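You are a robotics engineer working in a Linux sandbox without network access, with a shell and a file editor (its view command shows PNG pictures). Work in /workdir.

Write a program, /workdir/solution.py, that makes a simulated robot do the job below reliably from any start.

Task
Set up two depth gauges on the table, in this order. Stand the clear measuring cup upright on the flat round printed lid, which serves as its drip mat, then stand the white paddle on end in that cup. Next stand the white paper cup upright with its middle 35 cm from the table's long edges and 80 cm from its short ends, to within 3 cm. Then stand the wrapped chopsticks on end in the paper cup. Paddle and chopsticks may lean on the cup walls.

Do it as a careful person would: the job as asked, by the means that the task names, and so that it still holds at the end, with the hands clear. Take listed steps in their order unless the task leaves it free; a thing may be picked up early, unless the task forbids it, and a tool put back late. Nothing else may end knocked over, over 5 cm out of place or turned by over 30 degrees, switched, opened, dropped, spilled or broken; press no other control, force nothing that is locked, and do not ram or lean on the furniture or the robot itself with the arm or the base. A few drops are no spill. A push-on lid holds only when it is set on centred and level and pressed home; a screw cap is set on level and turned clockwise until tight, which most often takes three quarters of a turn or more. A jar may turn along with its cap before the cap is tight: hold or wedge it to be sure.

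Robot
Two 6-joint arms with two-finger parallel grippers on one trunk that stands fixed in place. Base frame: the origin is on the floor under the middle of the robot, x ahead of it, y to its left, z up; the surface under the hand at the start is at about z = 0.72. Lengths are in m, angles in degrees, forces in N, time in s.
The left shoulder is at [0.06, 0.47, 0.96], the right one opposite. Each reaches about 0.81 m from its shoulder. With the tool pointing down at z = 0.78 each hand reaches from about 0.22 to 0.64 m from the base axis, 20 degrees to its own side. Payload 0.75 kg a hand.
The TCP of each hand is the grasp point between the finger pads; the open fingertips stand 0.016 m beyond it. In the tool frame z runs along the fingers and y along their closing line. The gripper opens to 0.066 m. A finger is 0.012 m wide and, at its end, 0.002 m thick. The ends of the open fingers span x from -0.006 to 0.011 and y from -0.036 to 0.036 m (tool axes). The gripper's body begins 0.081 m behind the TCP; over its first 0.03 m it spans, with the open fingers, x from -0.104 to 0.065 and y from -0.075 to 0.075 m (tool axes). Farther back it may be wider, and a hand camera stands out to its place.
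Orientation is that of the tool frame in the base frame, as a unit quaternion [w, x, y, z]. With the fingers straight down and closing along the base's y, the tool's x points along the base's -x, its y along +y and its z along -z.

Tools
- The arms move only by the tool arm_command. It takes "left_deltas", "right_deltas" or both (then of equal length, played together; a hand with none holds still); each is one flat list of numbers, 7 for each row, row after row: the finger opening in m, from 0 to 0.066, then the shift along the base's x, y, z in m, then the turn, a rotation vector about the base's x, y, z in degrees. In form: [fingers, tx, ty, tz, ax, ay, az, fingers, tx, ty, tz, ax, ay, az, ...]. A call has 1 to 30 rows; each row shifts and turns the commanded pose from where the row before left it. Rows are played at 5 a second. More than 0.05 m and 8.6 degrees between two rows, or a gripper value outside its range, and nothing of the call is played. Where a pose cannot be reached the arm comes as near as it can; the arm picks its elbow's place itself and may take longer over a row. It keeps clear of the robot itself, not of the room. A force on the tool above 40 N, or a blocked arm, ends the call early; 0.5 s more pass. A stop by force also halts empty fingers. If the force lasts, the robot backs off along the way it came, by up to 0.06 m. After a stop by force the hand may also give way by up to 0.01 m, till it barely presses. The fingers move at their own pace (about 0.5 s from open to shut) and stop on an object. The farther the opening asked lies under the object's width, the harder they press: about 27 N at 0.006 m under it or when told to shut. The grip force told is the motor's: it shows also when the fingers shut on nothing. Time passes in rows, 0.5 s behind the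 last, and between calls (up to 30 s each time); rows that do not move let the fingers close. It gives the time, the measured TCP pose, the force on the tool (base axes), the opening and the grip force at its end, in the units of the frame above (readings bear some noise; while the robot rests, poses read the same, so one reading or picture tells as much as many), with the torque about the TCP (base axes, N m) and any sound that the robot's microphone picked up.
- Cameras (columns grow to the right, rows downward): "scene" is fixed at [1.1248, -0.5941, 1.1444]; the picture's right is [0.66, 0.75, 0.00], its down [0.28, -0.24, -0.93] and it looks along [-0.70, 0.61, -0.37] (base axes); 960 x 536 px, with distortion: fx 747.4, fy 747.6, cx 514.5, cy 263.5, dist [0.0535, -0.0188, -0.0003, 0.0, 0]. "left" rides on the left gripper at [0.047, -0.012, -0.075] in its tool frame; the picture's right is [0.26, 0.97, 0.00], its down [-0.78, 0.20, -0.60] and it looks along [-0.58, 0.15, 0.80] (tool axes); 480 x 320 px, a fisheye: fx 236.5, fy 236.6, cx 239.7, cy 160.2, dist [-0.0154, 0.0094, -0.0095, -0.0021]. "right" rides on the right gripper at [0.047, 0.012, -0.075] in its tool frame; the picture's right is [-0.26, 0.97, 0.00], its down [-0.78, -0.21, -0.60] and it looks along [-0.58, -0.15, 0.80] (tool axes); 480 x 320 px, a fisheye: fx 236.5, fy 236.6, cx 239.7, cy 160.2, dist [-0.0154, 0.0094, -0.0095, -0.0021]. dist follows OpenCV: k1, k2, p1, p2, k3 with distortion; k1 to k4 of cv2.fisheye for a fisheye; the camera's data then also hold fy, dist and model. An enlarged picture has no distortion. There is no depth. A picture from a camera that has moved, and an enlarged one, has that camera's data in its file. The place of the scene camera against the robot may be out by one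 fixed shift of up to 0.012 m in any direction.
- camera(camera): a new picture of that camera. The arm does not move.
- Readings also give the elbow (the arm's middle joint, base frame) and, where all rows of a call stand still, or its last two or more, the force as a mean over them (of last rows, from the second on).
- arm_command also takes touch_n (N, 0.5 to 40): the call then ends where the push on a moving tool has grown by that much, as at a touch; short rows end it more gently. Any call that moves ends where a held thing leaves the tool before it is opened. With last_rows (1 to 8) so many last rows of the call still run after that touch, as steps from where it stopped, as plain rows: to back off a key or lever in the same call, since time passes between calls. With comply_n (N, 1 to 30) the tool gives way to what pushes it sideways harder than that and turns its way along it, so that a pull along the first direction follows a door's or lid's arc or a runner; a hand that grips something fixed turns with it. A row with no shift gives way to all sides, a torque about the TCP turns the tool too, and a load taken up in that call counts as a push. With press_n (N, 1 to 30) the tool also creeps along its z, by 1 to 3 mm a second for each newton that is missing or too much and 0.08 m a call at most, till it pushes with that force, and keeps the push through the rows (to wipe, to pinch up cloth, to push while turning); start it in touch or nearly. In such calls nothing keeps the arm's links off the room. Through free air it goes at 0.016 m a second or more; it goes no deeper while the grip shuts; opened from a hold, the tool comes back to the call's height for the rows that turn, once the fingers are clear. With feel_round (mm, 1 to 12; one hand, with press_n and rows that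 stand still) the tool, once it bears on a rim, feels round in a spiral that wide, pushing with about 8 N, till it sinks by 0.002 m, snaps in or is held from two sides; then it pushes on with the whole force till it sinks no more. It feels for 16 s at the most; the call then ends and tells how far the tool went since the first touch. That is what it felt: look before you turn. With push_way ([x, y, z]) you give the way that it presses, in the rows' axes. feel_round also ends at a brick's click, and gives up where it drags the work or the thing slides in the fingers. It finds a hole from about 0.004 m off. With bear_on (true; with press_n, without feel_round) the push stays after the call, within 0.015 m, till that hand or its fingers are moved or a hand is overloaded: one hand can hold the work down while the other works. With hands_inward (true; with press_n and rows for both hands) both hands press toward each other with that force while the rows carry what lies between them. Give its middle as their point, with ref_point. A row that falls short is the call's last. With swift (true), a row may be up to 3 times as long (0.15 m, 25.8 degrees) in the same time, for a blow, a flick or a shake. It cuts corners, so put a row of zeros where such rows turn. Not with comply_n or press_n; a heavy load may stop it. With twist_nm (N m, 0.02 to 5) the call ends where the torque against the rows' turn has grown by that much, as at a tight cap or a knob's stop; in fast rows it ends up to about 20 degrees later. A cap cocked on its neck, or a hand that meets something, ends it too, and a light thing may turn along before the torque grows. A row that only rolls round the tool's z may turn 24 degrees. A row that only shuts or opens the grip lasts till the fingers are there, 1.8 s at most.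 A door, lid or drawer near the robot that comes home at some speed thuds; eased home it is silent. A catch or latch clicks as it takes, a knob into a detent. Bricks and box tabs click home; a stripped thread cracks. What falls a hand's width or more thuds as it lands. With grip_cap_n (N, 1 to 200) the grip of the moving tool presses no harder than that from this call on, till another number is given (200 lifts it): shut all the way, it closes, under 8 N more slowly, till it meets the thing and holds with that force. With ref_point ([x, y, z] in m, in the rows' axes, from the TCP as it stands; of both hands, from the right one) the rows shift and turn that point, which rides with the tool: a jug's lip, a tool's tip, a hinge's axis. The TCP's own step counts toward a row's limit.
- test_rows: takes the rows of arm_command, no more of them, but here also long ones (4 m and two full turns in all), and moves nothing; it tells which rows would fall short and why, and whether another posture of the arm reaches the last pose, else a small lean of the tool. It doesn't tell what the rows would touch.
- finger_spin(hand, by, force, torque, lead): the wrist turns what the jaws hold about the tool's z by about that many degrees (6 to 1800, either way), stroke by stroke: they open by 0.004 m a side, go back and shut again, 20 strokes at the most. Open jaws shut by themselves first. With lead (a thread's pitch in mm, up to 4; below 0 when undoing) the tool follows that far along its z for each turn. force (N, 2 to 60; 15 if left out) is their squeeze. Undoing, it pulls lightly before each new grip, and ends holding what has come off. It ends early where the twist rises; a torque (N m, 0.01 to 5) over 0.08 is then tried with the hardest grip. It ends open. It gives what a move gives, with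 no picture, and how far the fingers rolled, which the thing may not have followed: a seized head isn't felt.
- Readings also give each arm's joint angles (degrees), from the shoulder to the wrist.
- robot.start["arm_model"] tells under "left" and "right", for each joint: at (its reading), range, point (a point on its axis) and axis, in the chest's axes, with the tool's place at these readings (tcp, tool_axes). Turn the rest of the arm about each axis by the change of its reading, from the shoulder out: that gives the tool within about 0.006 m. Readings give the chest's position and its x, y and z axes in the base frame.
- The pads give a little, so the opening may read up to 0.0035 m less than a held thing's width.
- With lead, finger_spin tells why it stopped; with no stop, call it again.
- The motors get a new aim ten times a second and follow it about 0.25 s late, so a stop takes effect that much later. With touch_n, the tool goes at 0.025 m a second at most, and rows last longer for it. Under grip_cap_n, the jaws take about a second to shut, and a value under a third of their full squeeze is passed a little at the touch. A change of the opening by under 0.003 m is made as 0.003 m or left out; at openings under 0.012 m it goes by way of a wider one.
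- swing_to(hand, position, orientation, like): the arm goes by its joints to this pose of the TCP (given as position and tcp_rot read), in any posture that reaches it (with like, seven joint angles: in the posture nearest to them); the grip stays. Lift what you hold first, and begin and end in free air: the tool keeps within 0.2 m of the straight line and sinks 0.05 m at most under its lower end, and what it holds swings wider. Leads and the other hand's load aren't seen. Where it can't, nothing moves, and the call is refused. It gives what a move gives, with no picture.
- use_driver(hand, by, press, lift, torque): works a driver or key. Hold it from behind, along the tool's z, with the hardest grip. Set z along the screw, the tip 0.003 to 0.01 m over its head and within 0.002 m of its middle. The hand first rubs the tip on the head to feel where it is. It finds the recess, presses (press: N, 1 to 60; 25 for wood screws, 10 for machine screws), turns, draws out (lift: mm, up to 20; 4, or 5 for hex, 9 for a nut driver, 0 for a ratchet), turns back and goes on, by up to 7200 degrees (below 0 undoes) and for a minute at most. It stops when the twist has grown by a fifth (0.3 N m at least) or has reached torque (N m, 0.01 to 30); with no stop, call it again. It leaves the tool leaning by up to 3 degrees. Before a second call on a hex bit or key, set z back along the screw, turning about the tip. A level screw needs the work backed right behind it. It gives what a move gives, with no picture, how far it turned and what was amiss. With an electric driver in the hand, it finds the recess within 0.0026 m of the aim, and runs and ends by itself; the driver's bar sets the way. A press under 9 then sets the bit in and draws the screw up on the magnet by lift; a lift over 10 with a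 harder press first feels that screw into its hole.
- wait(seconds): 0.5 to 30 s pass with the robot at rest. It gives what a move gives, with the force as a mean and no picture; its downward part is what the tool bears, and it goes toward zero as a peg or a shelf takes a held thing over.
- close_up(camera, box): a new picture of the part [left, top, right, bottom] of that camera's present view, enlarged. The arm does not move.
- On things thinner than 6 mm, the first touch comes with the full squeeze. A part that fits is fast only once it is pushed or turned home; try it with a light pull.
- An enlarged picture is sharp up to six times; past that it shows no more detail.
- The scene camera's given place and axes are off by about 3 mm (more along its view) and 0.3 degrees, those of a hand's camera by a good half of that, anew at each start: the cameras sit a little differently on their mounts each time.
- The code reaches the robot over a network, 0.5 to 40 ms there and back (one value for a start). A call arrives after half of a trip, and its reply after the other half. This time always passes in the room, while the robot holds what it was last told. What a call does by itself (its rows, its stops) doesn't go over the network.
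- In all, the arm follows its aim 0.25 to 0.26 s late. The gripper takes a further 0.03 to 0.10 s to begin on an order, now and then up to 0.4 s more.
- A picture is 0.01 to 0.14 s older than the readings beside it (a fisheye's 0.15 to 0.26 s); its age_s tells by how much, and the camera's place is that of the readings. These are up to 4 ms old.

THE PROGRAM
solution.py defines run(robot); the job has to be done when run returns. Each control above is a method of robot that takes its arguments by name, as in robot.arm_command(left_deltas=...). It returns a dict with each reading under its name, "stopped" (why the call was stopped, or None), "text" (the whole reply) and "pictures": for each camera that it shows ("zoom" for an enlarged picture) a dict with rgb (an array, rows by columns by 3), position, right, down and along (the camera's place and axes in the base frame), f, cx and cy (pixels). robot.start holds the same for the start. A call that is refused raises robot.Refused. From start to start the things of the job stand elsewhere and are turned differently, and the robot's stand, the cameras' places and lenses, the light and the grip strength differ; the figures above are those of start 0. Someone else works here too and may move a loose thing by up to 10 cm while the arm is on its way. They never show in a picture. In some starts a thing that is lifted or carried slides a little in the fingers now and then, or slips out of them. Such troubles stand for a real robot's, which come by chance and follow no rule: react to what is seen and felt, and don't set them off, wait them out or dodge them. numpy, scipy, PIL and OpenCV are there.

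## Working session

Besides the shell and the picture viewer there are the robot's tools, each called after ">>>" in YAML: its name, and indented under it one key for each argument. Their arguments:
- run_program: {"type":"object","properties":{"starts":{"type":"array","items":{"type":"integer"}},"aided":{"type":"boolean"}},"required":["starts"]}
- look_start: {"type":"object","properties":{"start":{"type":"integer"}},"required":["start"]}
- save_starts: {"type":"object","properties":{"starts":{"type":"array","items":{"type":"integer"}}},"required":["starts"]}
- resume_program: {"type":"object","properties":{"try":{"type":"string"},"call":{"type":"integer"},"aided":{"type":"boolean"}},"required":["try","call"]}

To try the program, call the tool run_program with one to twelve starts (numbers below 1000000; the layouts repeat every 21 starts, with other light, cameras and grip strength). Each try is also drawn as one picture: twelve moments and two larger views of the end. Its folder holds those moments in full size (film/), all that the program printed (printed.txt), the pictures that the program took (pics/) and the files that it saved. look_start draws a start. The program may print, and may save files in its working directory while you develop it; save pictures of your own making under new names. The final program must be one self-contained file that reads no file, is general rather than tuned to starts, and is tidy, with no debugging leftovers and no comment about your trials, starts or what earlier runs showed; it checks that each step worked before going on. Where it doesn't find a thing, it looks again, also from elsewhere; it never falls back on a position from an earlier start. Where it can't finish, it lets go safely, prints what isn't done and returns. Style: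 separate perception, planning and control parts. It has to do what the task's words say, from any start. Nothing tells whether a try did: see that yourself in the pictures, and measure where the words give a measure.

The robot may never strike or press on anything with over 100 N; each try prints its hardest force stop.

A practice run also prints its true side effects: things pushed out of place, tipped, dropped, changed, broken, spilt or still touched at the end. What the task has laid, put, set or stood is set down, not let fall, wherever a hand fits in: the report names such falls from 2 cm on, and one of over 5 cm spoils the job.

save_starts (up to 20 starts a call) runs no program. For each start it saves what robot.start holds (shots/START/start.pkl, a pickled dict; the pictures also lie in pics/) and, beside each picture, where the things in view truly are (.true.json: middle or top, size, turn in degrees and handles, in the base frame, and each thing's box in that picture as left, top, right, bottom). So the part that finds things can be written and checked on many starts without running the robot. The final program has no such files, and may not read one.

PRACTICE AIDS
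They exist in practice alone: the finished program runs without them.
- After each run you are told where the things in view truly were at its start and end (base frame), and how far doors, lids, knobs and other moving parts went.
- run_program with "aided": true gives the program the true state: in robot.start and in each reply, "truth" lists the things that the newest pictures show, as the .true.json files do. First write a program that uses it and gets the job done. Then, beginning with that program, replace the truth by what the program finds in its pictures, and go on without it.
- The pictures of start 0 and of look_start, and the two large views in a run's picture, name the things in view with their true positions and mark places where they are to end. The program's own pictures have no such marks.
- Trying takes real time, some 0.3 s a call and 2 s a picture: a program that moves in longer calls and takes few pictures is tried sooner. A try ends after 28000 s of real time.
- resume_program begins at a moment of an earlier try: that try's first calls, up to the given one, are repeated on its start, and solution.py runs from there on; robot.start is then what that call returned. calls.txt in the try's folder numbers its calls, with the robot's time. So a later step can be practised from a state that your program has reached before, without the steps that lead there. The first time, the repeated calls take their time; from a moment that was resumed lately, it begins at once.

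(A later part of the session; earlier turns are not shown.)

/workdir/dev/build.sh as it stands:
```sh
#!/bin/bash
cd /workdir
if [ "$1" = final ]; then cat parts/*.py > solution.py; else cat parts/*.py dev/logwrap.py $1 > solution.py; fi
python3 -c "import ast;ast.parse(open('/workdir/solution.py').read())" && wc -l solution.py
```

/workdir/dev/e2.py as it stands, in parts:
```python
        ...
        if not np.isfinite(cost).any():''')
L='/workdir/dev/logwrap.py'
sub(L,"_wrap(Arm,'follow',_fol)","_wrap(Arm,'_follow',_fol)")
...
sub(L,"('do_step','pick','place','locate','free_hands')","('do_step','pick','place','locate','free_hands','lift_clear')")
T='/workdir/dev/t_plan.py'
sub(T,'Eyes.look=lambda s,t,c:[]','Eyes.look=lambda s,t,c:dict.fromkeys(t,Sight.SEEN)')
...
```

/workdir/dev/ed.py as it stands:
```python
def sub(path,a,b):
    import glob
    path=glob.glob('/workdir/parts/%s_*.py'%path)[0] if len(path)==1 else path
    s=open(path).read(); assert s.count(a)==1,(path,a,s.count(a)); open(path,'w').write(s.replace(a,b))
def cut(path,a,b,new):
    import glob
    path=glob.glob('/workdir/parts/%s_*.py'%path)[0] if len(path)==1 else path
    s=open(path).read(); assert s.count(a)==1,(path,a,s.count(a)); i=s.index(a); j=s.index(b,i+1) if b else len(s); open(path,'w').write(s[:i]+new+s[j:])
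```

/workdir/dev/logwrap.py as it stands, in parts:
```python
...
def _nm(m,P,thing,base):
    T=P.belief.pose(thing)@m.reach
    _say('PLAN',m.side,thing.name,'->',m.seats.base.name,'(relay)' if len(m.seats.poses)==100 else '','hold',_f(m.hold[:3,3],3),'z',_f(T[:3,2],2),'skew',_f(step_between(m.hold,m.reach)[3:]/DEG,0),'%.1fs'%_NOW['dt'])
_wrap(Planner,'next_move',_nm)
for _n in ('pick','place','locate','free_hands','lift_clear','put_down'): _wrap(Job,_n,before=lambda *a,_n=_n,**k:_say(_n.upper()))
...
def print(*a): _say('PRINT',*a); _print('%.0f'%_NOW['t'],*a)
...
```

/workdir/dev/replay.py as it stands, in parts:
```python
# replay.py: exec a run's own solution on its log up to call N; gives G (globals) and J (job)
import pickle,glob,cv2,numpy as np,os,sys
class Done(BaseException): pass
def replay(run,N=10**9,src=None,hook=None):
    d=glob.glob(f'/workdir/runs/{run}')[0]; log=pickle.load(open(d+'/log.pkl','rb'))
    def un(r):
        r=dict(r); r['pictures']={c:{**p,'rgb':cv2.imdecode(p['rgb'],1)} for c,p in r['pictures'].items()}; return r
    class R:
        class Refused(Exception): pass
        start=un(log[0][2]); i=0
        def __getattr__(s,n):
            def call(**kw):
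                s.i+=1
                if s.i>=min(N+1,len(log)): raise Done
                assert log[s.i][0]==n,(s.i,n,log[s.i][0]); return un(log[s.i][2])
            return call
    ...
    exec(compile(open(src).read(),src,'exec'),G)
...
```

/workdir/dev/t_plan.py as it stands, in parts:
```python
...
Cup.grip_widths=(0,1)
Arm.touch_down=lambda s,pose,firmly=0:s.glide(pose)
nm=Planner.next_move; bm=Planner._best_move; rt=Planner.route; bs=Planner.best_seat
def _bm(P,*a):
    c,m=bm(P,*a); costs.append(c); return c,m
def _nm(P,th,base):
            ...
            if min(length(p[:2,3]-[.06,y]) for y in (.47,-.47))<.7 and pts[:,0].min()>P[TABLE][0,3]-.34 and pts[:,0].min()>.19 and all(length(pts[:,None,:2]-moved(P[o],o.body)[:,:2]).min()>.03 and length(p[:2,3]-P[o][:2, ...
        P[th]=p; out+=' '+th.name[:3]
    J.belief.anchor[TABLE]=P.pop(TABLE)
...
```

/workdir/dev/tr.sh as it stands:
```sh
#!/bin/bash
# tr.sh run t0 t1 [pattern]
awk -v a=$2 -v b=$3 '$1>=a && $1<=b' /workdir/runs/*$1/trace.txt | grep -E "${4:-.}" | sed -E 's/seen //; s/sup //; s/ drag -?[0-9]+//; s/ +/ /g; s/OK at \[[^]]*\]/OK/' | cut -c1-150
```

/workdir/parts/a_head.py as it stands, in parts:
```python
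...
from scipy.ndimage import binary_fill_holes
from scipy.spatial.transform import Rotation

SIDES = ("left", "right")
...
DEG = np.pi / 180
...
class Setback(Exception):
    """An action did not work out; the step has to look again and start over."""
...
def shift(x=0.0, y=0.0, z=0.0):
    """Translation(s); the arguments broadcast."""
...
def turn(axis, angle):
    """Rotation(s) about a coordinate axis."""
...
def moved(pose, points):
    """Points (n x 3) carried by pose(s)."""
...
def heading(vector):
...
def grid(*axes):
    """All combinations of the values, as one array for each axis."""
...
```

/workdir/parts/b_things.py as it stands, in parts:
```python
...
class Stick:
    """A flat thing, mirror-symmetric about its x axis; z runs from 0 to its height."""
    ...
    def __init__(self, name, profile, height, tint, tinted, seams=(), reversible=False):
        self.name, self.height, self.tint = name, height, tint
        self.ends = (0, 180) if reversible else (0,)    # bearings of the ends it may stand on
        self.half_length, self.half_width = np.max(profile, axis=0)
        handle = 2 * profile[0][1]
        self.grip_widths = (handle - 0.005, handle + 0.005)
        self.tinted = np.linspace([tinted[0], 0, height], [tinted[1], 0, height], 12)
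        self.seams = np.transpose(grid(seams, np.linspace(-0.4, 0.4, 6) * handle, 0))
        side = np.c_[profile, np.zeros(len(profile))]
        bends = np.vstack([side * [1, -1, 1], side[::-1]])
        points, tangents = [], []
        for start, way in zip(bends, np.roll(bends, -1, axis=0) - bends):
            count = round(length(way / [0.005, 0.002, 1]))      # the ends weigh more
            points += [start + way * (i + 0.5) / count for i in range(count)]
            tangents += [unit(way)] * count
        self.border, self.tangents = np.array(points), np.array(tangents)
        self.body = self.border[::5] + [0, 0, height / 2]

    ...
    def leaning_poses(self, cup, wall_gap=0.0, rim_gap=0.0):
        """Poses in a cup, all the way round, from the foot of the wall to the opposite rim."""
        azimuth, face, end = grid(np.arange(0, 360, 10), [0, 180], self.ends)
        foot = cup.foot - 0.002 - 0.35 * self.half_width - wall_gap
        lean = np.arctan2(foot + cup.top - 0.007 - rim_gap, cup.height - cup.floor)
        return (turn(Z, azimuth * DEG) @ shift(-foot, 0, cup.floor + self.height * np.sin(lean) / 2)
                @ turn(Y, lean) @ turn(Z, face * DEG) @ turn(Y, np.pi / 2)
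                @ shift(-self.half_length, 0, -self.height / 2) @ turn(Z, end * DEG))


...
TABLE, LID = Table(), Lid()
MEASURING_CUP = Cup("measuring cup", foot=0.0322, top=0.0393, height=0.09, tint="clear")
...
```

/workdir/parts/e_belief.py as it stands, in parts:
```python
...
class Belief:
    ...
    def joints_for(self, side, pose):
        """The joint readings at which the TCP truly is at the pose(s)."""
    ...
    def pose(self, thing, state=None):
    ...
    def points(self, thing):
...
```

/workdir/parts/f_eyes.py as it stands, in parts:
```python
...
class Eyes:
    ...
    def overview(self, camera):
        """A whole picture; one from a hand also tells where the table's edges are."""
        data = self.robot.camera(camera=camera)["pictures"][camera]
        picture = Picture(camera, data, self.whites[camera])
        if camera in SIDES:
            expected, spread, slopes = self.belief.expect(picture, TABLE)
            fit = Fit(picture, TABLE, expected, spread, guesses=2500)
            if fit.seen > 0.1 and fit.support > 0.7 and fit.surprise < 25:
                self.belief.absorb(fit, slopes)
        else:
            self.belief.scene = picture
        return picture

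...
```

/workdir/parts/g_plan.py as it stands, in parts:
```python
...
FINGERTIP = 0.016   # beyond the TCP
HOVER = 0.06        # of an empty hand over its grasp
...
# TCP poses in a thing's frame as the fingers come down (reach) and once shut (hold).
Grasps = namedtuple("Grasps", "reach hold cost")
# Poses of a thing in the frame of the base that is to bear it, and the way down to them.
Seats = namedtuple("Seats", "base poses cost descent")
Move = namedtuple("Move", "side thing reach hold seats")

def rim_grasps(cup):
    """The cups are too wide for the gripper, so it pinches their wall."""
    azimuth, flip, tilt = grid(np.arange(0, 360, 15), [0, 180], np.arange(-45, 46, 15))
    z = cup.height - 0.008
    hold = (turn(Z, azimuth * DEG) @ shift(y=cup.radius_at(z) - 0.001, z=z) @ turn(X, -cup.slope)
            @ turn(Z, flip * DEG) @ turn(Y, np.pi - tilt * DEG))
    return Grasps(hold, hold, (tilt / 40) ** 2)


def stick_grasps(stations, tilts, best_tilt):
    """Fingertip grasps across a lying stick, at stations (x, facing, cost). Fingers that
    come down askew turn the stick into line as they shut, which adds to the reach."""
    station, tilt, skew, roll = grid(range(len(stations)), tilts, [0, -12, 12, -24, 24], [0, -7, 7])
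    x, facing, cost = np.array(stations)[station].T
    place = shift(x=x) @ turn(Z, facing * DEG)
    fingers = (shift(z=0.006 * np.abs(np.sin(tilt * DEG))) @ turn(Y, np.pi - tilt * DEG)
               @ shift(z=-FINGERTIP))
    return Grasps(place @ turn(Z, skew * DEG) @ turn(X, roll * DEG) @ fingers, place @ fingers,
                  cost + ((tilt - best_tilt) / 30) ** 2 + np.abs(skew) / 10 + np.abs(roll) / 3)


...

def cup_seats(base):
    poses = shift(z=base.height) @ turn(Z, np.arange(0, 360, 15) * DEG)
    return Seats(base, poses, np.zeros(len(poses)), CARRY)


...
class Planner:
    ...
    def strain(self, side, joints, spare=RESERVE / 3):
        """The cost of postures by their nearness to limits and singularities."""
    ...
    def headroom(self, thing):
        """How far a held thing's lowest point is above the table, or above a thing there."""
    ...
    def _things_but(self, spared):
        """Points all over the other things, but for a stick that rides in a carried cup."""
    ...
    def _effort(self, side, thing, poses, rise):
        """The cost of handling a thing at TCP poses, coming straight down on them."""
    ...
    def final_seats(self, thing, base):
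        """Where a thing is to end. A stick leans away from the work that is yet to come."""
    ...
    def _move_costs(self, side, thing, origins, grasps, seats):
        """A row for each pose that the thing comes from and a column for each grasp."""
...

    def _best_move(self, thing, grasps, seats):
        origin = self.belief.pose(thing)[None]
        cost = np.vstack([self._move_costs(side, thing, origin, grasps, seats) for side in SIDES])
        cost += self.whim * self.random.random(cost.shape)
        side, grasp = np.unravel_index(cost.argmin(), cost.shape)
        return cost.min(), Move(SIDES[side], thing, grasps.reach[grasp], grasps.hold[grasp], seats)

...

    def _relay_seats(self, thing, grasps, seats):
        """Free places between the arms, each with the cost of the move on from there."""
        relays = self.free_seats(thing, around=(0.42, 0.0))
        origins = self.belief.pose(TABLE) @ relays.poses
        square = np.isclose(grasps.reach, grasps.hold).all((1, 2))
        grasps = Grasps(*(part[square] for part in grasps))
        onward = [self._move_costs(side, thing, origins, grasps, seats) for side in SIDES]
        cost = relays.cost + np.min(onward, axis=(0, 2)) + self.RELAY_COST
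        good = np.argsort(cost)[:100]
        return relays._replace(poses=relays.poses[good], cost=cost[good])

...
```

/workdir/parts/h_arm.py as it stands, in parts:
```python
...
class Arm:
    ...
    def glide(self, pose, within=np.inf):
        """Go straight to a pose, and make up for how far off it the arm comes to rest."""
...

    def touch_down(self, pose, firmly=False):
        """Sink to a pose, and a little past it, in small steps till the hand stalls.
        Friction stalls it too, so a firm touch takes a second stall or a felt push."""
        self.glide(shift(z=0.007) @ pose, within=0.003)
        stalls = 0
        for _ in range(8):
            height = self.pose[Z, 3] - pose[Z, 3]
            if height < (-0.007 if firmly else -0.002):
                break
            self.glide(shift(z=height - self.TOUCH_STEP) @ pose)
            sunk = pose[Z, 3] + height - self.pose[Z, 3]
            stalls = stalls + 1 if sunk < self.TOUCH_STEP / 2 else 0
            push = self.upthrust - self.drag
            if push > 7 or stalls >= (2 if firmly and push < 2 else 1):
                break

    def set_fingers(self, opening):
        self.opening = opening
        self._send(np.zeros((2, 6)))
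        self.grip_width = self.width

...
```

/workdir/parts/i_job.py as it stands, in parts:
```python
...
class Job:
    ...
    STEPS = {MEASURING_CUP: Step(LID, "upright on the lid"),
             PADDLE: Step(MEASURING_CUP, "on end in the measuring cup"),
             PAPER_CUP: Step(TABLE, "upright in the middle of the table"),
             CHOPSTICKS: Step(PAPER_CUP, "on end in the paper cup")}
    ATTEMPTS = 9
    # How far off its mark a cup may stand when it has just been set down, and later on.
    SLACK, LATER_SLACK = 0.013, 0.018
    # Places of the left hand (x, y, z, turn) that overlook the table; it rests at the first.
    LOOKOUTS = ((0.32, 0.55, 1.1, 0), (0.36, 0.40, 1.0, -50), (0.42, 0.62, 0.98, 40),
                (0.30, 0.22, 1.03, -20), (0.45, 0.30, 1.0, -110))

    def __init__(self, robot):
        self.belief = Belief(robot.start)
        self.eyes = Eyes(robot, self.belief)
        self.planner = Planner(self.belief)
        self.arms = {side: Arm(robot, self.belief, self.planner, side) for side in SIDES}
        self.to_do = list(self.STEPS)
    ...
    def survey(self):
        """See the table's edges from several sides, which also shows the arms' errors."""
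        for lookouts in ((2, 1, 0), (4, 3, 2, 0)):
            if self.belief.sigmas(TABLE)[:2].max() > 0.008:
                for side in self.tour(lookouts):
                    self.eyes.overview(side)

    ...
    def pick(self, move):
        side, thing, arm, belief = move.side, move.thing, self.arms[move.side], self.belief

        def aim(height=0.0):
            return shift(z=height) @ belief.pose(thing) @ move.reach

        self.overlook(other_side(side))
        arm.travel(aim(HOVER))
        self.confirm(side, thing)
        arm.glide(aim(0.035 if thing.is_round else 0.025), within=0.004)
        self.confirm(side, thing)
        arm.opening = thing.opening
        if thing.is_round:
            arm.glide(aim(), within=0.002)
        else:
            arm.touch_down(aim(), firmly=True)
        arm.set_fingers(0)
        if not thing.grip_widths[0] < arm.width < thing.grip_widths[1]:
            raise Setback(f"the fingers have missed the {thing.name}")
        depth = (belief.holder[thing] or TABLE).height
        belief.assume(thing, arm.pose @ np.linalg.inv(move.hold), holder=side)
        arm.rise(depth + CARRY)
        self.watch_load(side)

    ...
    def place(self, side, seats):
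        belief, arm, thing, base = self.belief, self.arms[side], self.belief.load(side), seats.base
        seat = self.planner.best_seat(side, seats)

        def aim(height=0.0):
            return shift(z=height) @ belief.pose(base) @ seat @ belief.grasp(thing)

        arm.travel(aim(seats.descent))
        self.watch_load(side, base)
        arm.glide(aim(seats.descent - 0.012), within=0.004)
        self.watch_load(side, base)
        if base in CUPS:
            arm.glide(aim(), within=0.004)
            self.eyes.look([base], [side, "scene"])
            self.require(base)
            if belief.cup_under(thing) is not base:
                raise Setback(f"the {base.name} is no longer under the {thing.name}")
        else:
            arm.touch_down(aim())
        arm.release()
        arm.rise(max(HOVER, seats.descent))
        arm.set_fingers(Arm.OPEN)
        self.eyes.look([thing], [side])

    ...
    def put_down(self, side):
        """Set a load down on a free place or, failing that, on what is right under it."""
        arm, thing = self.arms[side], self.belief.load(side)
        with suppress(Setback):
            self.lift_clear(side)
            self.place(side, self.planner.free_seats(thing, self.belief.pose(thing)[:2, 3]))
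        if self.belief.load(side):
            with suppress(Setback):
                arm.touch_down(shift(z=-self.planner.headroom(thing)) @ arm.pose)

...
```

View /workdir/dev/a.png

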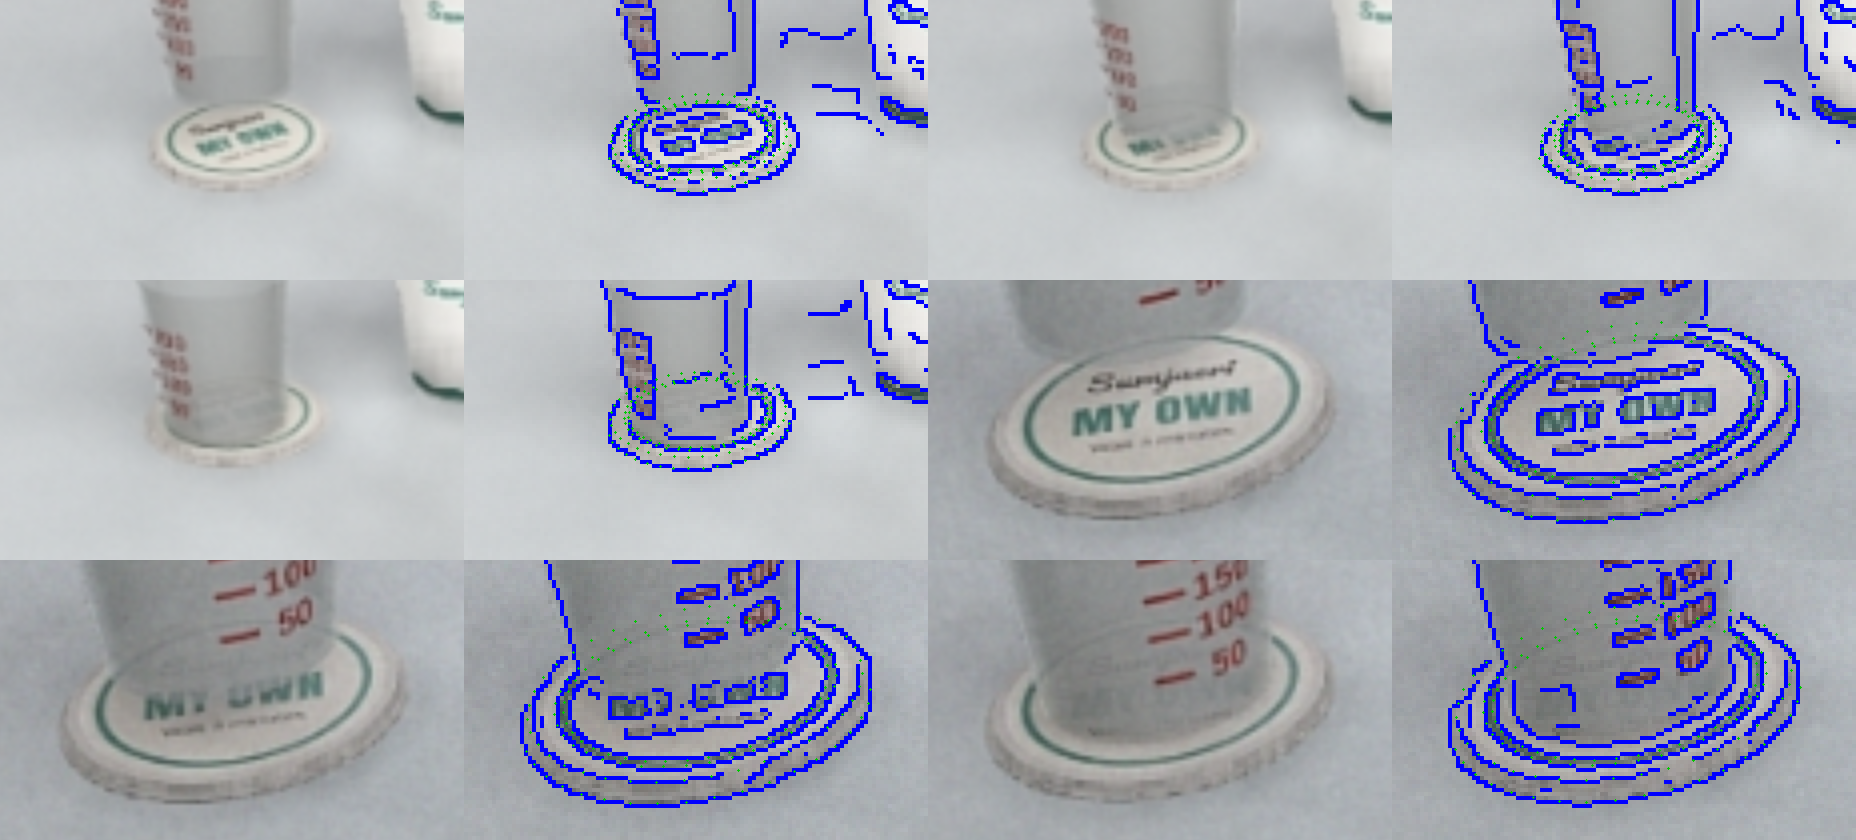

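```bash
cd /workdir/dev && cat > /tmp/e3.py <<'E'
import sys; sys.path.insert(0,'/workdir/dev')
from ed import *
cut('h','    def touch_down(','    def set_fingers','''    def touch_down(self, pose, overshoot):
        """Sink to a pose, and a little past it at most, in small steps till the hand stalls.
        Friction stalls it too, so an early stall counts only if a push is felt or it recurs."""
        self.glide(shift(z=0.007) @ pose, within=0.003)
        stalls, height = 0, self.pose[Z, 3] - pose[Z, 3]
        for _ in range(8):
            if height < -overshoot:
                break
            self.glide(shift(z=height - self.TOUCH_STEP) @ pose)
            before, height = height, self.pose[Z, 3] - pose[Z, 3]
            stalls = stalls + 1 if before - height < self.TOUCH_STEP / 2 else 0
            push = self.upthrust - self.drag
            if push > 7 or stalls + (push > 2 or height < 0.005 - overshoot) >= 2:
                break

''')
sub('i','arm.touch_down(aim(), firmly=True)','arm.touch_down(aim(), overshoot=0.007)')
sub('i','            arm.touch_down(aim())','            arm.touch_down(aim(), overshoot=0.002)')
sub('i','''                arm.touch_down(shift(z=-self.planner.headroom(thing)) @ arm.pose)''','''                arm.touch_down(shift(z=-self.planner.headroom(thing)) @ arm.pose, overshoot=0.002)''')
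sub('i','((2, 1, 0), (4, 3, 2, 0))','((1, 2, 0), (4, 3, 2, 0))')
sub('i','(0.42, 0.62, 0.98, 40)','(0.44, 0.60, 0.98, 25)')
sub('f','fit.support > 0.7 and','fit.support > 0.84 and')
sub('i','arm.opening = thing.opening','arm.opening = move.opening')
sub('g','''Grasps = namedtuple("Grasps", "reach hold cost")''','''Grasps = namedtuple("Grasps", "reach hold opening cost")''')
sub('g','''"side thing reach hold seats")''','''"side thing seats reach hold opening cost")''')
sub('g','return Grasps(hold, hold, (tilt / 40) ** 2)','return Grasps(hold, hold, np.full(len(hold), cup.opening), (tilt / 40) ** 2)')
cut('g','def stick_grasps(','def cup_seats','''def stick_grasps(stations, tilts, best_tilt, most_skew):
    """Fingertip grasps across a lying stick, at stations (x, facing, cost). Fingers that
    come down askew turn the stick into line as they shut, which adds to the reach."""
    station, tilt, skew, roll = grid(range(len(stations)), tilts,
                                     range(-most_skew, most_skew + 1, 12), [0, -7, 7])
    x, facing, cost = np.array(stations)[station].T
    place = shift(x=x) @ turn(Z, facing * DEG)
    fingers = (shift(z=0.006 * np.abs(np.sin(tilt * DEG))) @ turn(Y, np.pi - tilt * DEG)
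               @ shift(z=-FINGERTIP))
    return Grasps(place @ turn(Z, skew * DEG) @ turn(X, roll * DEG) @ fingers, place @ fingers,
                  Stick.opening / np.sqrt(np.cos(skew * DEG)) ** 1.8,
                  cost + ((tilt - best_tilt) / 30) ** 2 + np.abs(skew) / 10 + np.abs(roll) / 3)


def standing_grasps(thing):
    """Grasps by which a thing can be stood up. A stick points into the hand camera's view."""
    if thing.is_round:
        return rim_grasps(thing)
    x = thing.half_length - 0.03
    stations = [(-x, 0, 0)] + [(x, 180, 1)] * thing.reversible
    return stick_grasps(stations, range(0, 41, 10), best_tilt=20, most_skew=24)


def shifting_grasps(thing):
    """Grasps by which a thing can be put elsewhere on the table."""
    if thing.is_round:
        return rim_grasps(thing)
    places = [-0.09, -0.04, 0.01] + [0.05, 0.09] * thing.reversible
    stations = [(x, facing, (x / 0.08) ** 2) for x in places for facing in (0, 180)]
    return stick_grasps(stations, (-45, -35, -25, -15, 0, 15, 25, 35, 45), best_tilt=0, most_skew=48)


''')
sub('g','Stick.opening / np.sqrt(np.cos(skew * DEG)) ** 1.8','Stick.opening + 0.018 * (skew / 48) ** 2')
sub('b','''        self.name, self.height, self.tint = name, height, tint
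        self.ends = (0, 180) if reversible else (0,)    # bearings of the ends it may stand on
''','''        self.name, self.height, self.tint = name, height, tint
        self.reversible = reversible    # it can be held by either end and stood on either
''')
sub('b','[0, 180], self.ends)','[0, 180], [0] + [180] * self.reversible)')
cut('g','    def _best_move(','    def _relay_seats','''    def _sweep_costs(self, thing, grasps):
        """The cost of brushing other things as the shutting fingers turn a thing."""
        before = self.belief.points(thing)[::2]
        after = moved(self.belief.pose(thing) @ grasps.reach @ np.linalg.inv(grasps.hold),
                      thing.body[::2])
        room = KDTree(self._things_but(thing)).query(np.linspace(before, after, 4))[0].min((0, 2))
        return 6.0 * (room < min(0.015, room.max()))

    def _best_move(self, thing, grasps, seats):
        origin = self.belief.pose(thing)[None]
        cost = np.vstack([self._move_costs(side, thing, origin, grasps, seats) for side in SIDES])
        cost += self._sweep_costs(thing, grasps) + self.whim * self.random.random(cost.shape)
        side, best = np.unravel_index(cost.argmin(), cost.shape)
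        return Move(SIDES[side], thing, seats,
                    grasps.reach[best], grasps.hold[best], grasps.opening[best], cost.min())

    def next_move(self, thing, base):
        """The move that seats a thing on its base or, where that is awkward or out of
        reach, the one that lays it where either hand can take it on from."""
        grasps, seats = standing_grasps(thing), self.final_seats(thing, base)
        move = self._best_move(thing, grasps, seats)
        if move.cost > 1.5 * self.RELAY_COST:
            relays = self._relay_seats(thing, grasps, seats)
            relay = self._best_move(thing, shifting_grasps(thing), relays)
            move = relay if relay.cost < move.cost else move
        if not np.isfinite(move.cost):
            raise Setback(f"neither hand can bring the {thing.name} to the {base.name}")
        return move

''')
sub('g','room < min(0.015, room.max())','room < min(0.015, 0.9 * room.max())')
sub('a','from scipy.spatial.transform','from scipy.spatial import KDTree\nfrom scipy.spatial.transform')
p='/workdir/dev/t_plan.py'
sub(p,"c,m=bm(P,*a); costs.append(c); return c,m","m=bm(P,*a); costs.append(m.cost); return m")
sub(p,"firmly=0","overshoot=0")
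sub(p,"out+=' '+th.name[:3]","out+=' '+th.name[:3]+str(np.round(p[:2,3]*100))+'%.0f'%(heading(p[:,0])/DEG)")
sub('/workdir/dev/logwrap.py',"'%.1fs'%_NOW['dt'])\n_wrap(Planner","'cost %.1f'%m.cost,'%.1fs'%_NOW['dt'])\n_wrap(Planner")
E
python3 /tmp/e3.py; export OMP_NUM_THREADS=1 OPENBLAS_NUM_THREADS=1 && (timeout 570 python3 t_plan.py 0 90 .1 > o1.txt 2>&1 & timeout 570 python3 t_plan.py 105 195 .1 > o2.txt 2>&1; wait; cat o1.txt o2.txt | uniq -c | grep -A1 -E "Setback|Error" | cut -c1-170; cat o1.txt o2.txt | grep -c room; grep -hE "sk[34]" o1.txt o2.txt | cut -c1-150;  grep -hE "room (-|[0-9] )" o1.txt o2.txt | cut -c1-170)
```

```text
      9 Setback: neither hand can bring the paddle to the measuring cup.
      1 Not done: the paddle on end in the measuring cup.
180
12 pad[ 65.0  23.0]-115 | r mea 0.1 t5 | l padR inf/12.6 t25 sk48 | l pad 2.4 t20 | r pap 1.5 t31 | l cho 2.4 t20 | room 17 [67, 73, 168, 195, 149] T 
84 pad[ 70.0  31.0]-111 | r mea 0.1 t5 | l padR inf/13.9 t35 sk48 | r pad 1.5 t10 | r pap 0.4 t6 | l cho 2.9 t10 | room 20 [67, 80, 127, 58, 136] T 15
154 lid[ 46.0 -31.0]80 | r mea 1.0 t30 | l padR inf/11.2 t35 sk36 | r pad 1.4 t20 | r pap 1.4 t31 | l cho 1.7 t30 | room 27 [77, 71, 127, 73, 153] T 1
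33 cho[ 31.0   9.0]97 | r mea 0.1 t5 | l pad 2.4 t20 | r pap 1.5 t31 | l cho 3.1 t20 | room 6 [67, 127, 69, 136] T 129 cpu 5
75 pad[ 60.0  28.0]-88 | r mea 0.1 t5 | l pad 2.5 t20 | r pap 1.5 t31 | l cho 2.4 t20 | room 8 [67, 127, 69, 136] T 127 cpu 5
117 pap[ 34.0 -28.0]100 | r mea 0.1 t5 | l pad 2.6 t20 | r pap 1.5 t31 | l cho 2.4 t20 | room 6 [67, 127, 68, 147] T 126 cpu 5
159 cho[ 32.0   9.0]66 | r mea 0.1 t5 | l pad 2.4 t20 | r pap 1.5 t31 | l cho 2.4 t20 | room 6 [67, 127, 69, 136] T 128 cpu 4
```

```bash
cd /workdir/dev && cat o1.txt o2.txt | grep -A3 "Not done: the paddle" | tail -1; ./build.sh
```

```text
59 pad[ 64.0   8.0]-125 | r mea 1.4 t30 | room 30 [81] T 34 cpu 3
1649 solution.py
```

>>> run_program:
  starts: [112,114,115,116,117,118]
  aided: true

```text
start 112: the program ran to its end; ended at 76 s after 37 calls; force stops 0; side effects: none; picture: runs/012_start112/film.png
truly, at the start (base frame, m): measuring cup middle [0.651, -0.198, 0.765], turned 114.0 degrees; moulded cup lid middle [0.473, -0.207, 0.722], turned 97.0 degrees; mixing paddle middle [0.7, 0.246, 0.724], turned 49.0 degrees; beaker top [0.651, -0.198, 0.724], turned 114.0 degrees; paper cup middle [0.327, -0.308, 0.773], turned -175.0 degrees; first drawing table top [0.6, -0.05, 0.72], turned 180.0 degrees; wrapped chopsticks middle [0.448, 0.303, 0.722], turned 39.0 degrees; line cup top [0.327, -0.308, 0.724], turned -175.0 degrees; soup spoon middle [0.544, -0.55, 0.726], turned 180.0 degrees
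truly, at the end (base frame, m): measuring cup middle [0.712, -0.159, 0.765], turned 114.0 degrees; moulded cup lid middle [0.473, -0.207, 0.722], turned 97.0 degrees; mixing paddle middle [0.7, 0.246, 0.724], turned 49.0 degrees; beaker top [0.712, -0.159, 0.724], turned 114.0 degrees; paper cup middle [0.327, -0.308, 0.773], turned -175.0 degrees; first drawing table top [0.6, -0.05, 0.72], turned 180.0 degrees; wrapped chopsticks middle [0.448, 0.303, 0.722], turned 39.0 degrees; line cup top [0.327, -0.308, 0.724], turned -175.0 degrees; soup spoon middle [0.544, -0.55, 0.726], turned 180.0 degrees
37 Setback: the right hand does not reach there.
48 Setback: neither hand can bring the measuring cup to the lid.
48 Setback: neither hand can bring the measuring cup to the lid.
48 Setback: neither hand can bring the measuring cup to the lid.
48 Setback: neither hand can bring the measuring cup to the lid.
48 Setback: neither hand can bring the measuring cup to the lid.
48 Setback: neither hand can bring the measuring cup to the lid.
48 Setback: neither hand can bring the measuring cup to the lid.
48 Setback: neither hand can bring the measuring cup to the lid.
48 Not done: the measuring cup upright on the lid.
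48 Not done: the paddle on end in the measuring cup.
48 Not done: the paper cup upright in the middle of the table.
48 Not done: the chopsticks on end in the paper cup.

start 114: the program ran to its end; ended at 496 s after 306 calls; force stops 0; side effects: none; picture: runs/012_start114/film.png
truly, at the start (base frame, m): measuring cup middle [0.693, -0.469, 0.765], turned 8.0 degrees; moulded cup lid middle [0.685, -0.231, 0.722], turned -156.0 degrees; mixing paddle middle [0.555, 0.137, 0.724], turned 70.0 degrees; beaker top [0.693, -0.469, 0.724], turned 8.0 degrees; paper cup middle [0.299, -0.287, 0.773], turned -94.0 degrees; first drawing table top [0.55, -0.1, 0.72], turned -180.0 degrees; wrapped chopsticks middle [0.278, 0.268, 0.722], turned 86.0 degrees; line cup top [0.299, -0.287, 0.724], turned -94.0 degrees; soup spoon middle [0.603, -0.6, 0.726], turned 180.0 degrees
truly, at the end (base frame, m): measuring cup middle [0.683, -0.231, 0.77], turned 35.0 degrees; moulded cup lid middle [0.685, -0.231, 0.722], turned -156.0 degrees; mixing paddle middle [0.671, -0.265, 0.825], turned 71.0 degrees; beaker top [0.683, -0.231, 0.729], turned 35.0 degrees; paper cup middle [0.55, -0.099, 0.773], turned -168.0 degrees; first drawing table top [0.55, -0.1, 0.72], turned -180.0 degrees; wrapped chopsticks middle [0.52, -0.109, 0.813], turned 19.0 degrees; line cup top [0.55, -0.099, 0.724], turned -168.0 degrees
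127 Setback: the paddle slipped out of the fingers.
265 Setback: the chopsticks slipped out of the fingers.
295 Setback: the fingers have missed the chopsticks.
327 Setback: the fingers have missed the chopsticks.
359 Setback: the fingers have missed the chopsticks.
392 Setback: the fingers have missed the chopsticks.
425 Setback: the fingers have missed the chopsticks.

start 115: the program ran to its end; ended at 313 s after 191 calls; force stops 0; side effects: none; picture: runs/012_start115/film.png
truly, at the start (base frame, m): measuring cup middle [0.666, -0.506, 0.765], turned -25.0 degrees; moulded cup lid middle [0.577, -0.312, 0.722], turned 132.0 degrees; mixing paddle middle [0.532, 0.204, 0.724], turned -169.0 degrees; beaker top [0.666, -0.506, 0.724], turned -25.0 degrees; paper cup middle [0.409, -0.263, 0.773], turned 44.0 degrees; first drawing table top [0.5, -0.15, 0.72], turned -180.0 degrees; wrapped chopsticks middle [0.296, 0.011, 0.722], turned -159.0 degrees; line cup top [0.409, -0.263, 0.724], turned 44.0 degrees; soup spoon middle [0.567, -0.65, 0.726], turned 180.0 degrees
truly, at the end (base frame, m): measuring cup middle [0.578, -0.311, 0.77], turned 1.0 degrees; moulded cup lid middle [0.577, -0.312, 0.722], turned 132.0 degrees; mixing paddle middle [0.603, -0.339, 0.824], turned 131.0 degrees; beaker top [0.578, -0.311, 0.729], turned 1.0 degrees; paper cup middle [0.499, -0.148, 0.773], turned 63.0 degrees; first drawing table top [0.5, -0.15, 0.72], turned -180.0 degrees; wrapped chopsticks middle [0.472, -0.134, 0.813], turned -28.0 degrees; line cup top [0.499, -0.148, 0.724], turned 63.0 degrees

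start 116: the program ran to its end; ended at 315 s after 191 calls; force stops 0; side effects: none; picture: runs/012_start116/film.png
truly, at the start (base frame, m): measuring cup middle [0.636, -0.433, 0.765], turned -135.0 degrees; moulded cup lid middle [0.631, -0.193, 0.722], turned -135.0 degrees; mixing paddle middle [0.697, 0.262, 0.724], turned -66.0 degrees; beaker top [0.636, -0.433, 0.724], turned -135.0 degrees; paper cup middle [0.283, -0.26, 0.773], turned 96.0 degrees; first drawing table top [0.5, -0.05, 0.72], turned -180.0 degrees; wrapped chopsticks middle [0.314, 0.215, 0.722], turned -153.0 degrees; line cup top [0.283, -0.26, 0.724], turned 96.0 degrees; soup spoon middle [0.527, -0.55, 0.726], turned 180.0 degrees
truly, at the end (base frame, m): measuring cup middle [0.633, -0.193, 0.77], turned -128.0 degrees; moulded cup lid middle [0.631, -0.193, 0.722], turned -135.0 degrees; mixing paddle middle [0.655, -0.164, 0.825], turned -128.0 degrees; beaker top [0.633, -0.193, 0.729], turned -128.0 degrees; paper cup middle [0.503, -0.051, 0.773], turned 13.0 degrees; first drawing table top [0.5, -0.05, 0.72], turned -180.0 degrees; wrapped chopsticks middle [0.473, -0.049, 0.813], turned -5.0 degrees; line cup top [0.503, -0.051, 0.724], turned 13.0 degrees; soup spoon middle [0.527, -0.55, 0.726], turned 180.0 degrees

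start 117: the program ran to its end; ended at 266 s after 181 calls; force stops 0; side effects: none; picture: runs/012_start117/film.png
truly, at the start (base frame, m): measuring cup middle [0.571, -0.293, 0.765], turned 125.0 degrees; moulded cup lid middle [0.377, -0.128, 0.722], turned 27.0 degrees; mixing paddle middle [0.551, 0.195, 0.724], turned -97.0 degrees; beaker top [0.571, -0.293, 0.724], turned 125.0 degrees; paper cup middle [0.244, -0.273, 0.773], turned 77.0 degrees; first drawing table top [0.55, 0.0, 0.72], turned -180.0 degrees; wrapped chopsticks middle [0.379, 0.168, 0.722], turned 74.0 degrees; line cup top [0.244, -0.273, 0.724], turned 77.0 degrees; soup spoon middle [0.489, -0.5, 0.726], turned 180.0 degrees
truly, at the end (base frame, m): measuring cup middle [0.376, -0.128, 0.77], turned 174.0 degrees; moulded cup lid middle [0.378, -0.128, 0.722], turned 27.0 degrees; mixing paddle middle [0.38, -0.091, 0.824], turned -96.0 degrees; beaker top [0.376, -0.128, 0.729], turned 174.0 degrees; paper cup middle [0.552, 0.004, 0.773], turned -11.0 degrees; first drawing table top [0.55, 0.0, 0.72], turned -180.0 degrees; wrapped chopsticks middle [0.549, -0.026, 0.813], turned 84.0 degrees; line cup top [0.552, 0.004, 0.724], turned -11.0 degrees; soup spoon middle [0.489, -0.5, 0.726], turned 180.0 degrees

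start 118: the program ran to its end; ended at 316 s after 191 calls; force stops 0; side effects: none; picture: runs/012_start118/film.png
truly, at the start (base frame, m): measuring cup middle [0.736, -0.306, 0.765], turned 13.0 degrees; moulded cup lid middle [0.62, -0.105, 0.722], turned -124.0 degrees; mixing paddle middle [0.692, 0.201, 0.724], turned 117.0 degrees; beaker top [0.736, -0.306, 0.724], turned 13.0 degrees; paper cup middle [0.329, -0.356, 0.773], turned -10.0 degrees; first drawing table top [0.45, 0.0, 0.72], turned 180.0 degrees; wrapped chopsticks middle [0.383, 0.095, 0.722], turned 9.0 degrees; line cup top [0.329, -0.356, 0.724], turned -10.0 degrees; soup spoon middle [0.555, -0.545, 0.726], turned 180.0 degrees
truly, at the end (base frame, m): measuring cup middle [0.617, -0.108, 0.77], turned 27.0 degrees; moulded cup lid middle [0.62, -0.105, 0.722], turned -124.0 degrees; mixing paddle middle [0.608, -0.144, 0.824], turned 76.0 degrees; beaker top [0.617, -0.108, 0.729], turned 27.0 degrees; paper cup middle [0.451, 0.003, 0.773], turned -86.0 degrees; first drawing table top [0.45, 0.0, 0.72], turned 180.0 degrees; wrapped chopsticks middle [0.457, -0.028, 0.813], turned 105.0 degrees; line cup top [0.451, 0.003, 0.724], turned -86.0 degrees; soup spoon middle [0.555, -0.545, 0.726], turned 180.0 degrees
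```

```bash
cd /workdir/dev && ./tr.sh 012_start112 26 48.9 "measur|PLA|PRINT|move" | head -24; grep -E "offset" ../runs/012_start112/trace.txt; cat > /tmp/r1.py <<'E'
import sys; sys.path.insert(0,'/workdir/dev')
from replay import *
G,J=replay('012_start112',24); globals().update(G); print=G['_print']
P=J.planner;B=J.belief
np.set_printoptions(precision=2,suppress=True,linewidth=200)
th=MEASURING_CUP
for gs in (standing_grasps(th),):
    poses=B.pose(th)@gs.reach; q=B.joints_for('right',poses); qa=B.joints_for('right',shift(z=.06)@poses)
    c=P._effort('right',th,poses,HOVER); print(len(c),np.isfinite(q[:,2]).sum(),np.isfinite(P.strain('right',q)).sum(),np.isfinite(c).sum())
    for i in np.argsort(np.nan_to_num(q[:,1],nan=9))[:6]: print(q[i]/DEG,qa[i,1:3]/DEG,c[i])
r=P._relay_seats(th,standing_grasps(th),P.final_seats(th,LID)); print(r.cost[:5])
E
python3 /tmp/r1.py;  ./tr.sh 012_start114 240 460 "chop|PLA|PRINT|move l|finger" | grep -v "[rs]w chop"| sed -E 's/tint [0-9.]+ //' | head -60
```

```text
 32.1 #19 move r to [0.634 -0.172 0.865] q [24 48 60 14 45 -29] off [-5.6 -4.0 -16.2] 1.5deg F [-21 -10 2] w 0.0659
 32.1 #20 fit14 rw measur 0.74 0.88 sur 19 tint 1.00 [-4 45 0 0 -1 1] LOOSE OK err [-24.7 -14.9 2.5] tilt 0.0/0
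 32.1 #21 fit15 sw measur 0.94 0.09 sur 7 tint 1.00 [-10 -21 0 0 -0 0]
 32.1 #22 fit16 sz measur 0.92 0.12 sur 10 tint 1.00 [-18 -20 0 0 -0 0]
 36.8 #23 move r to [0.659 -0.149 0.839] q [25 63 33 11 55 -27] off [-0.1 -0.7 -2.0] 0.2deg F [-34 -17 1] w 0.0659
 36.8 #24 fit20 rw measur 0.76 0.87 sur 4 tint 1.00 [2 15 0 0 -0 -0] LOOSE OK err [-12.3 -7.8 2.4] tilt 0.0/0
 36.8 #25 fit21 sw measur 0.97 0.95 sur 19 tint 1.00 [5 38 1 -0 -0 -0] LOOSE OK err [14.7 5.5 3.3] tilt 0.0/0
 36.8 #25 PRINT Setback: the right hand does not reach there.
 42.6 #27 move r to [0.664 -0.147 0.897] q [26 64 22 10 66 -24] off [-0.6 0.5 -11.2] 0.7deg F [-20 -10 -4] w 0.0282
 48.0 #28 move r to [0.320 -0.550 1.100] q [-16 -15 92 2 101 -14] off [4.8 3.6 29.7] 2.3deg F [13 -3 8] w 0.0659
 48.0 #29 fit24 sw measur 1.00 0.97 sur 1 tint 1.00 [1 0 1 -0 -0 -0] OK err [15.1 5.0 4.0] tilt 0.0/0
 48.0 #29 TODO ['measuring cup', 'paddle', 'paper cup', 'chopsticks']
 48.0 #29 PRINT Setback: neither hand can bring the measuring cup to the lid.
 48.0 #30 fit29 sw measur 1.00 0.97 sur 1 tint 1.00 [1 0 1 -0 -0 -0] OK err [15.4 4.6 4.5] tilt 0.0/0
 48.0 #30 TODO ['measuring cup', 'paddle', 'paper cup', 'chopsticks']
 48.0 #30 PRINT Setback: neither hand can bring the measuring cup to the lid.
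 48.0 #31 fit34 sw measur 1.00 0.98 sur 0 tint 1.00 [1 0 1 -0 -0 -0] OK err [15.7 4.3 5.0] tilt 0.0/0
 48.0 #31 TODO ['measuring cup', 'paddle', 'paper cup', 'chopsticks']
 48.0 #31 PRINT Setback: neither hand can bring the measuring cup to the lid.
 48.0 #32 fit39 sw measur 1.00 0.97 sur 0 tint 1.00 [0 0 0 -0 -0 -0] OK err [15.9 4.1 5.2] tilt 0.0/0
 48.0 #32 TODO ['measuring cup', 'paddle', 'paper cup', 'chopsticks']
 48.0 #32 PRINT Setback: neither hand can bring the measuring cup to the lid.
 48.0 #33 fit44 sw measur 1.00 0.98 sur 0 tint 1.00 [0 0 0 -0 -0 -0] OK err [16.0 4.0 5.4] tilt 0.0/0
 48.0 #33 TODO ['measuring cup', 'paddle', 'paper cup', 'chopsticks']
  48.0 #37 left offset [-0.8 0.1 0.2 2.5 -1.2 1.1] base [-1.4 -0.1 1.0] mount [-0.0 -0.0 0.0 0.0 -0.0 0.0]
  48.0 #37 right offset [0.4 -0.4 0.1 -2.0 0.0 -1.4] base [-4.2 -2.0 -2.7] mount [-0.2 -0.1 -0.3 0.0 -0.0 -0.0]
336 20 15 15
[  25.42   60.33   51.6   -24.77   27.05 -136.  ] [54.89 50.43] 1.07780184964875
[ 25.42  60.5   51.03 -24.72  27.54  43.87] [55.11 49.78] 0.7983148759929706
[ 23.59  60.51  51.22  32.75  28.87 132.61] [55.09 50.03] 1.0893819771877886
[ 23.68  60.6   50.85  32.04  28.9  -46.64] [55.21 49.59] 0.8216544964580608
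[ 27.5   61.15  49.93   5.12  24.07 170.82] [55.76 48.7 ] 3.232596893289985
[27.56 61.31 49.4   4.44 24.39 -8.51] [55.97 48.1 ] 0.9443825424445532
[4.2  4.2  4.2  4.2  4.21]
 247.9 #156 move l to [0.279 0.181 0.798] q [-61 36 97 15 74 -154] off [1.8 3.7 -6.9] 1.1deg F [1 1 5] w 0.0660
 247.9 #157 fit175 lw chopst 0.96 0.86 sur 1 [6 4 -2 0 -0 -1] OK yaw 86 elev 0.0 err [4.7 -2.1 0.7] tilt 0.0/0
 250.9 #159 move l to [0.277 0.183 0.762] q [-61 39 100 15 69 -156] off [-1.7 2.2 0.1] 0.6deg F [2 -3 6] w 0.0660
 250.9 #160 fit178 lw chopst 0.95 0.85 sur 0 [0 0 -1 -0 0 -0] OK yaw 86 elev 0.0 err [4.4 -1.9 0.5] tilt 0.0/0
 253.8 #162 move l to [0.277 0.183 0.744] q [-61 41 99 15 66 -156] off [0.2 0.2 -0.8] 0.3deg F [-6 9 6] w 0.0441
 255.1 #163 move l to [0.277 0.183 0.740] q [-61 41 99 15 65 -156] off [0.2 -0.1 0.3] 0.4deg F [-5 9 7] w 0.0441
 256.4 #164 move l to [0.277 0.183 0.737] q [-61 42 99 15 65 -157] off [0.3 0.2 1.3] 0.2deg F [-7 14 9] w 0.0441
 257.8 #165 move l to [0.277 0.183 0.736] q [-61 42 99 15 66 -157] off [0.3 0.2 3.0] 0.3deg F [-6 11 14] w 0.0441
 259.1 #166 fingers l 0 -> 0.0108 26.1
 261.0 #167 move l to [0.277 0.182 0.769] q [-62 39 99 15 69 -156] off [0.0 -1.0 -4.6] 0.3deg F [7 -12 -10] w 0.0108
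 261.0 #168 fit181 lw chopst 0.60 0.92 sur 1 [-0 -3 -2 0 1 -1] OK yaw 86 elev -0.3 err [5.6 -3.1 0.5] tilt 0.3/0
 261.0 #169 PLACE
 264.9 #170 PRINT Setback: the chopsticks slipped out of the fingers.
 266.3 #171 fingers l 0.028 -> 0.0279 0.0
 268.6 #172 move l to [0.246 0.112 0.941] q [-58 21 87 -10 86 -147] off [0.6 0.2 -3.8] 0.4deg F [0 1 -8] w 0.0279
 274.1 #173 move l to [0.320 0.550 1.100] q [18 -14 96 -2 100 20] off [1.7 -0.5 7.2] 2.4deg F [13 3 7] w 0.0660
 274.1 #174 TODO ['chopsticks']
 274.1 #174 PLAN right chopsticks -> paper cup hold [-0.083 0.000 0.017] z [-0.02 0.50 -0.87] skew [0 -0 0] cost 2.5 0.0s
 295.3 #188 fingers r 0 -> 0.0 20.3
 295.3 #188 PRINT Setback: the fingers have missed the chopsticks.
 296.6 #189 fingers r 0.028 -> 0.0279 0.0
 306.8 #193 TODO ['chopsticks']
 306.8 #193 PLAN right chopsticks -> paper cup hold [-0.080 0.000 0.017] z [-0.01 0.34 -0.94] skew [0 0 0] cost 3.1 0.0s
 326.8 #207 fingers r 0 -> 0.0 19.7
 326.8 #207 PRINT Setback: the fingers have missed the chopsticks.
 328.2 #208 fingers r 0.028 -> 0.0279 0.0
 338.2 #212 TODO ['chopsticks']
 338.2 #212 PLAN right chopsticks -> paper cup hold [-0.080 0.000 0.017] z [-0.01 0.34 -0.94] skew [0 0 0] cost 3.1 0.0s
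 358.9 #226 fingers r 0 -> 0.0 20.5
 358.9 #226 PRINT Setback: the fingers have missed the chopsticks.
 360.2 #227 fingers r 0.028 -> 0.0279 0.1
 370.2 #231 TODO ['chopsticks']
 370.2 #231 PLAN right chopsticks -> paper cup hold [-0.080 0.000 0.017] z [-0.01 0.34 -0.94] skew [0 0 0] cost 2.9 0.0s
 391.7 #246 fingers r 0 -> 0.0 18.0
 391.7 #246 PRINT Setback: the fingers have missed the chopsticks.
 393.0 #247 fingers r 0.028 -> 0.0279 0.2
 403.3 #251 TODO ['chopsticks']
 403.3 #251 PLAN right chopsticks -> paper cup hold [-0.083 0.000 0.017] z [-0.02 0.50 -0.87] skew [0 -0 0] cost 3.2 0.0s
 424.8 #266 fingers r 0 -> 0.0 18.1
 424.8 #266 PRINT Setback: the fingers have missed the chopsticks.
 426.1 #267 fingers r 0.028 -> 0.0279 0.0
 436.1 #271 TODO ['chopsticks']
 436.1 #271 PLAN right chopsticks -> paper cup hold [-0.085 0.000 0.016] z [-0.15 0.62 -0.77] skew [-8 0 -9] cost 3.5 0.0s
 456.6 #284 fingers r 0 -> 0.0111 25.9
 460.0 #288 PLACE
```

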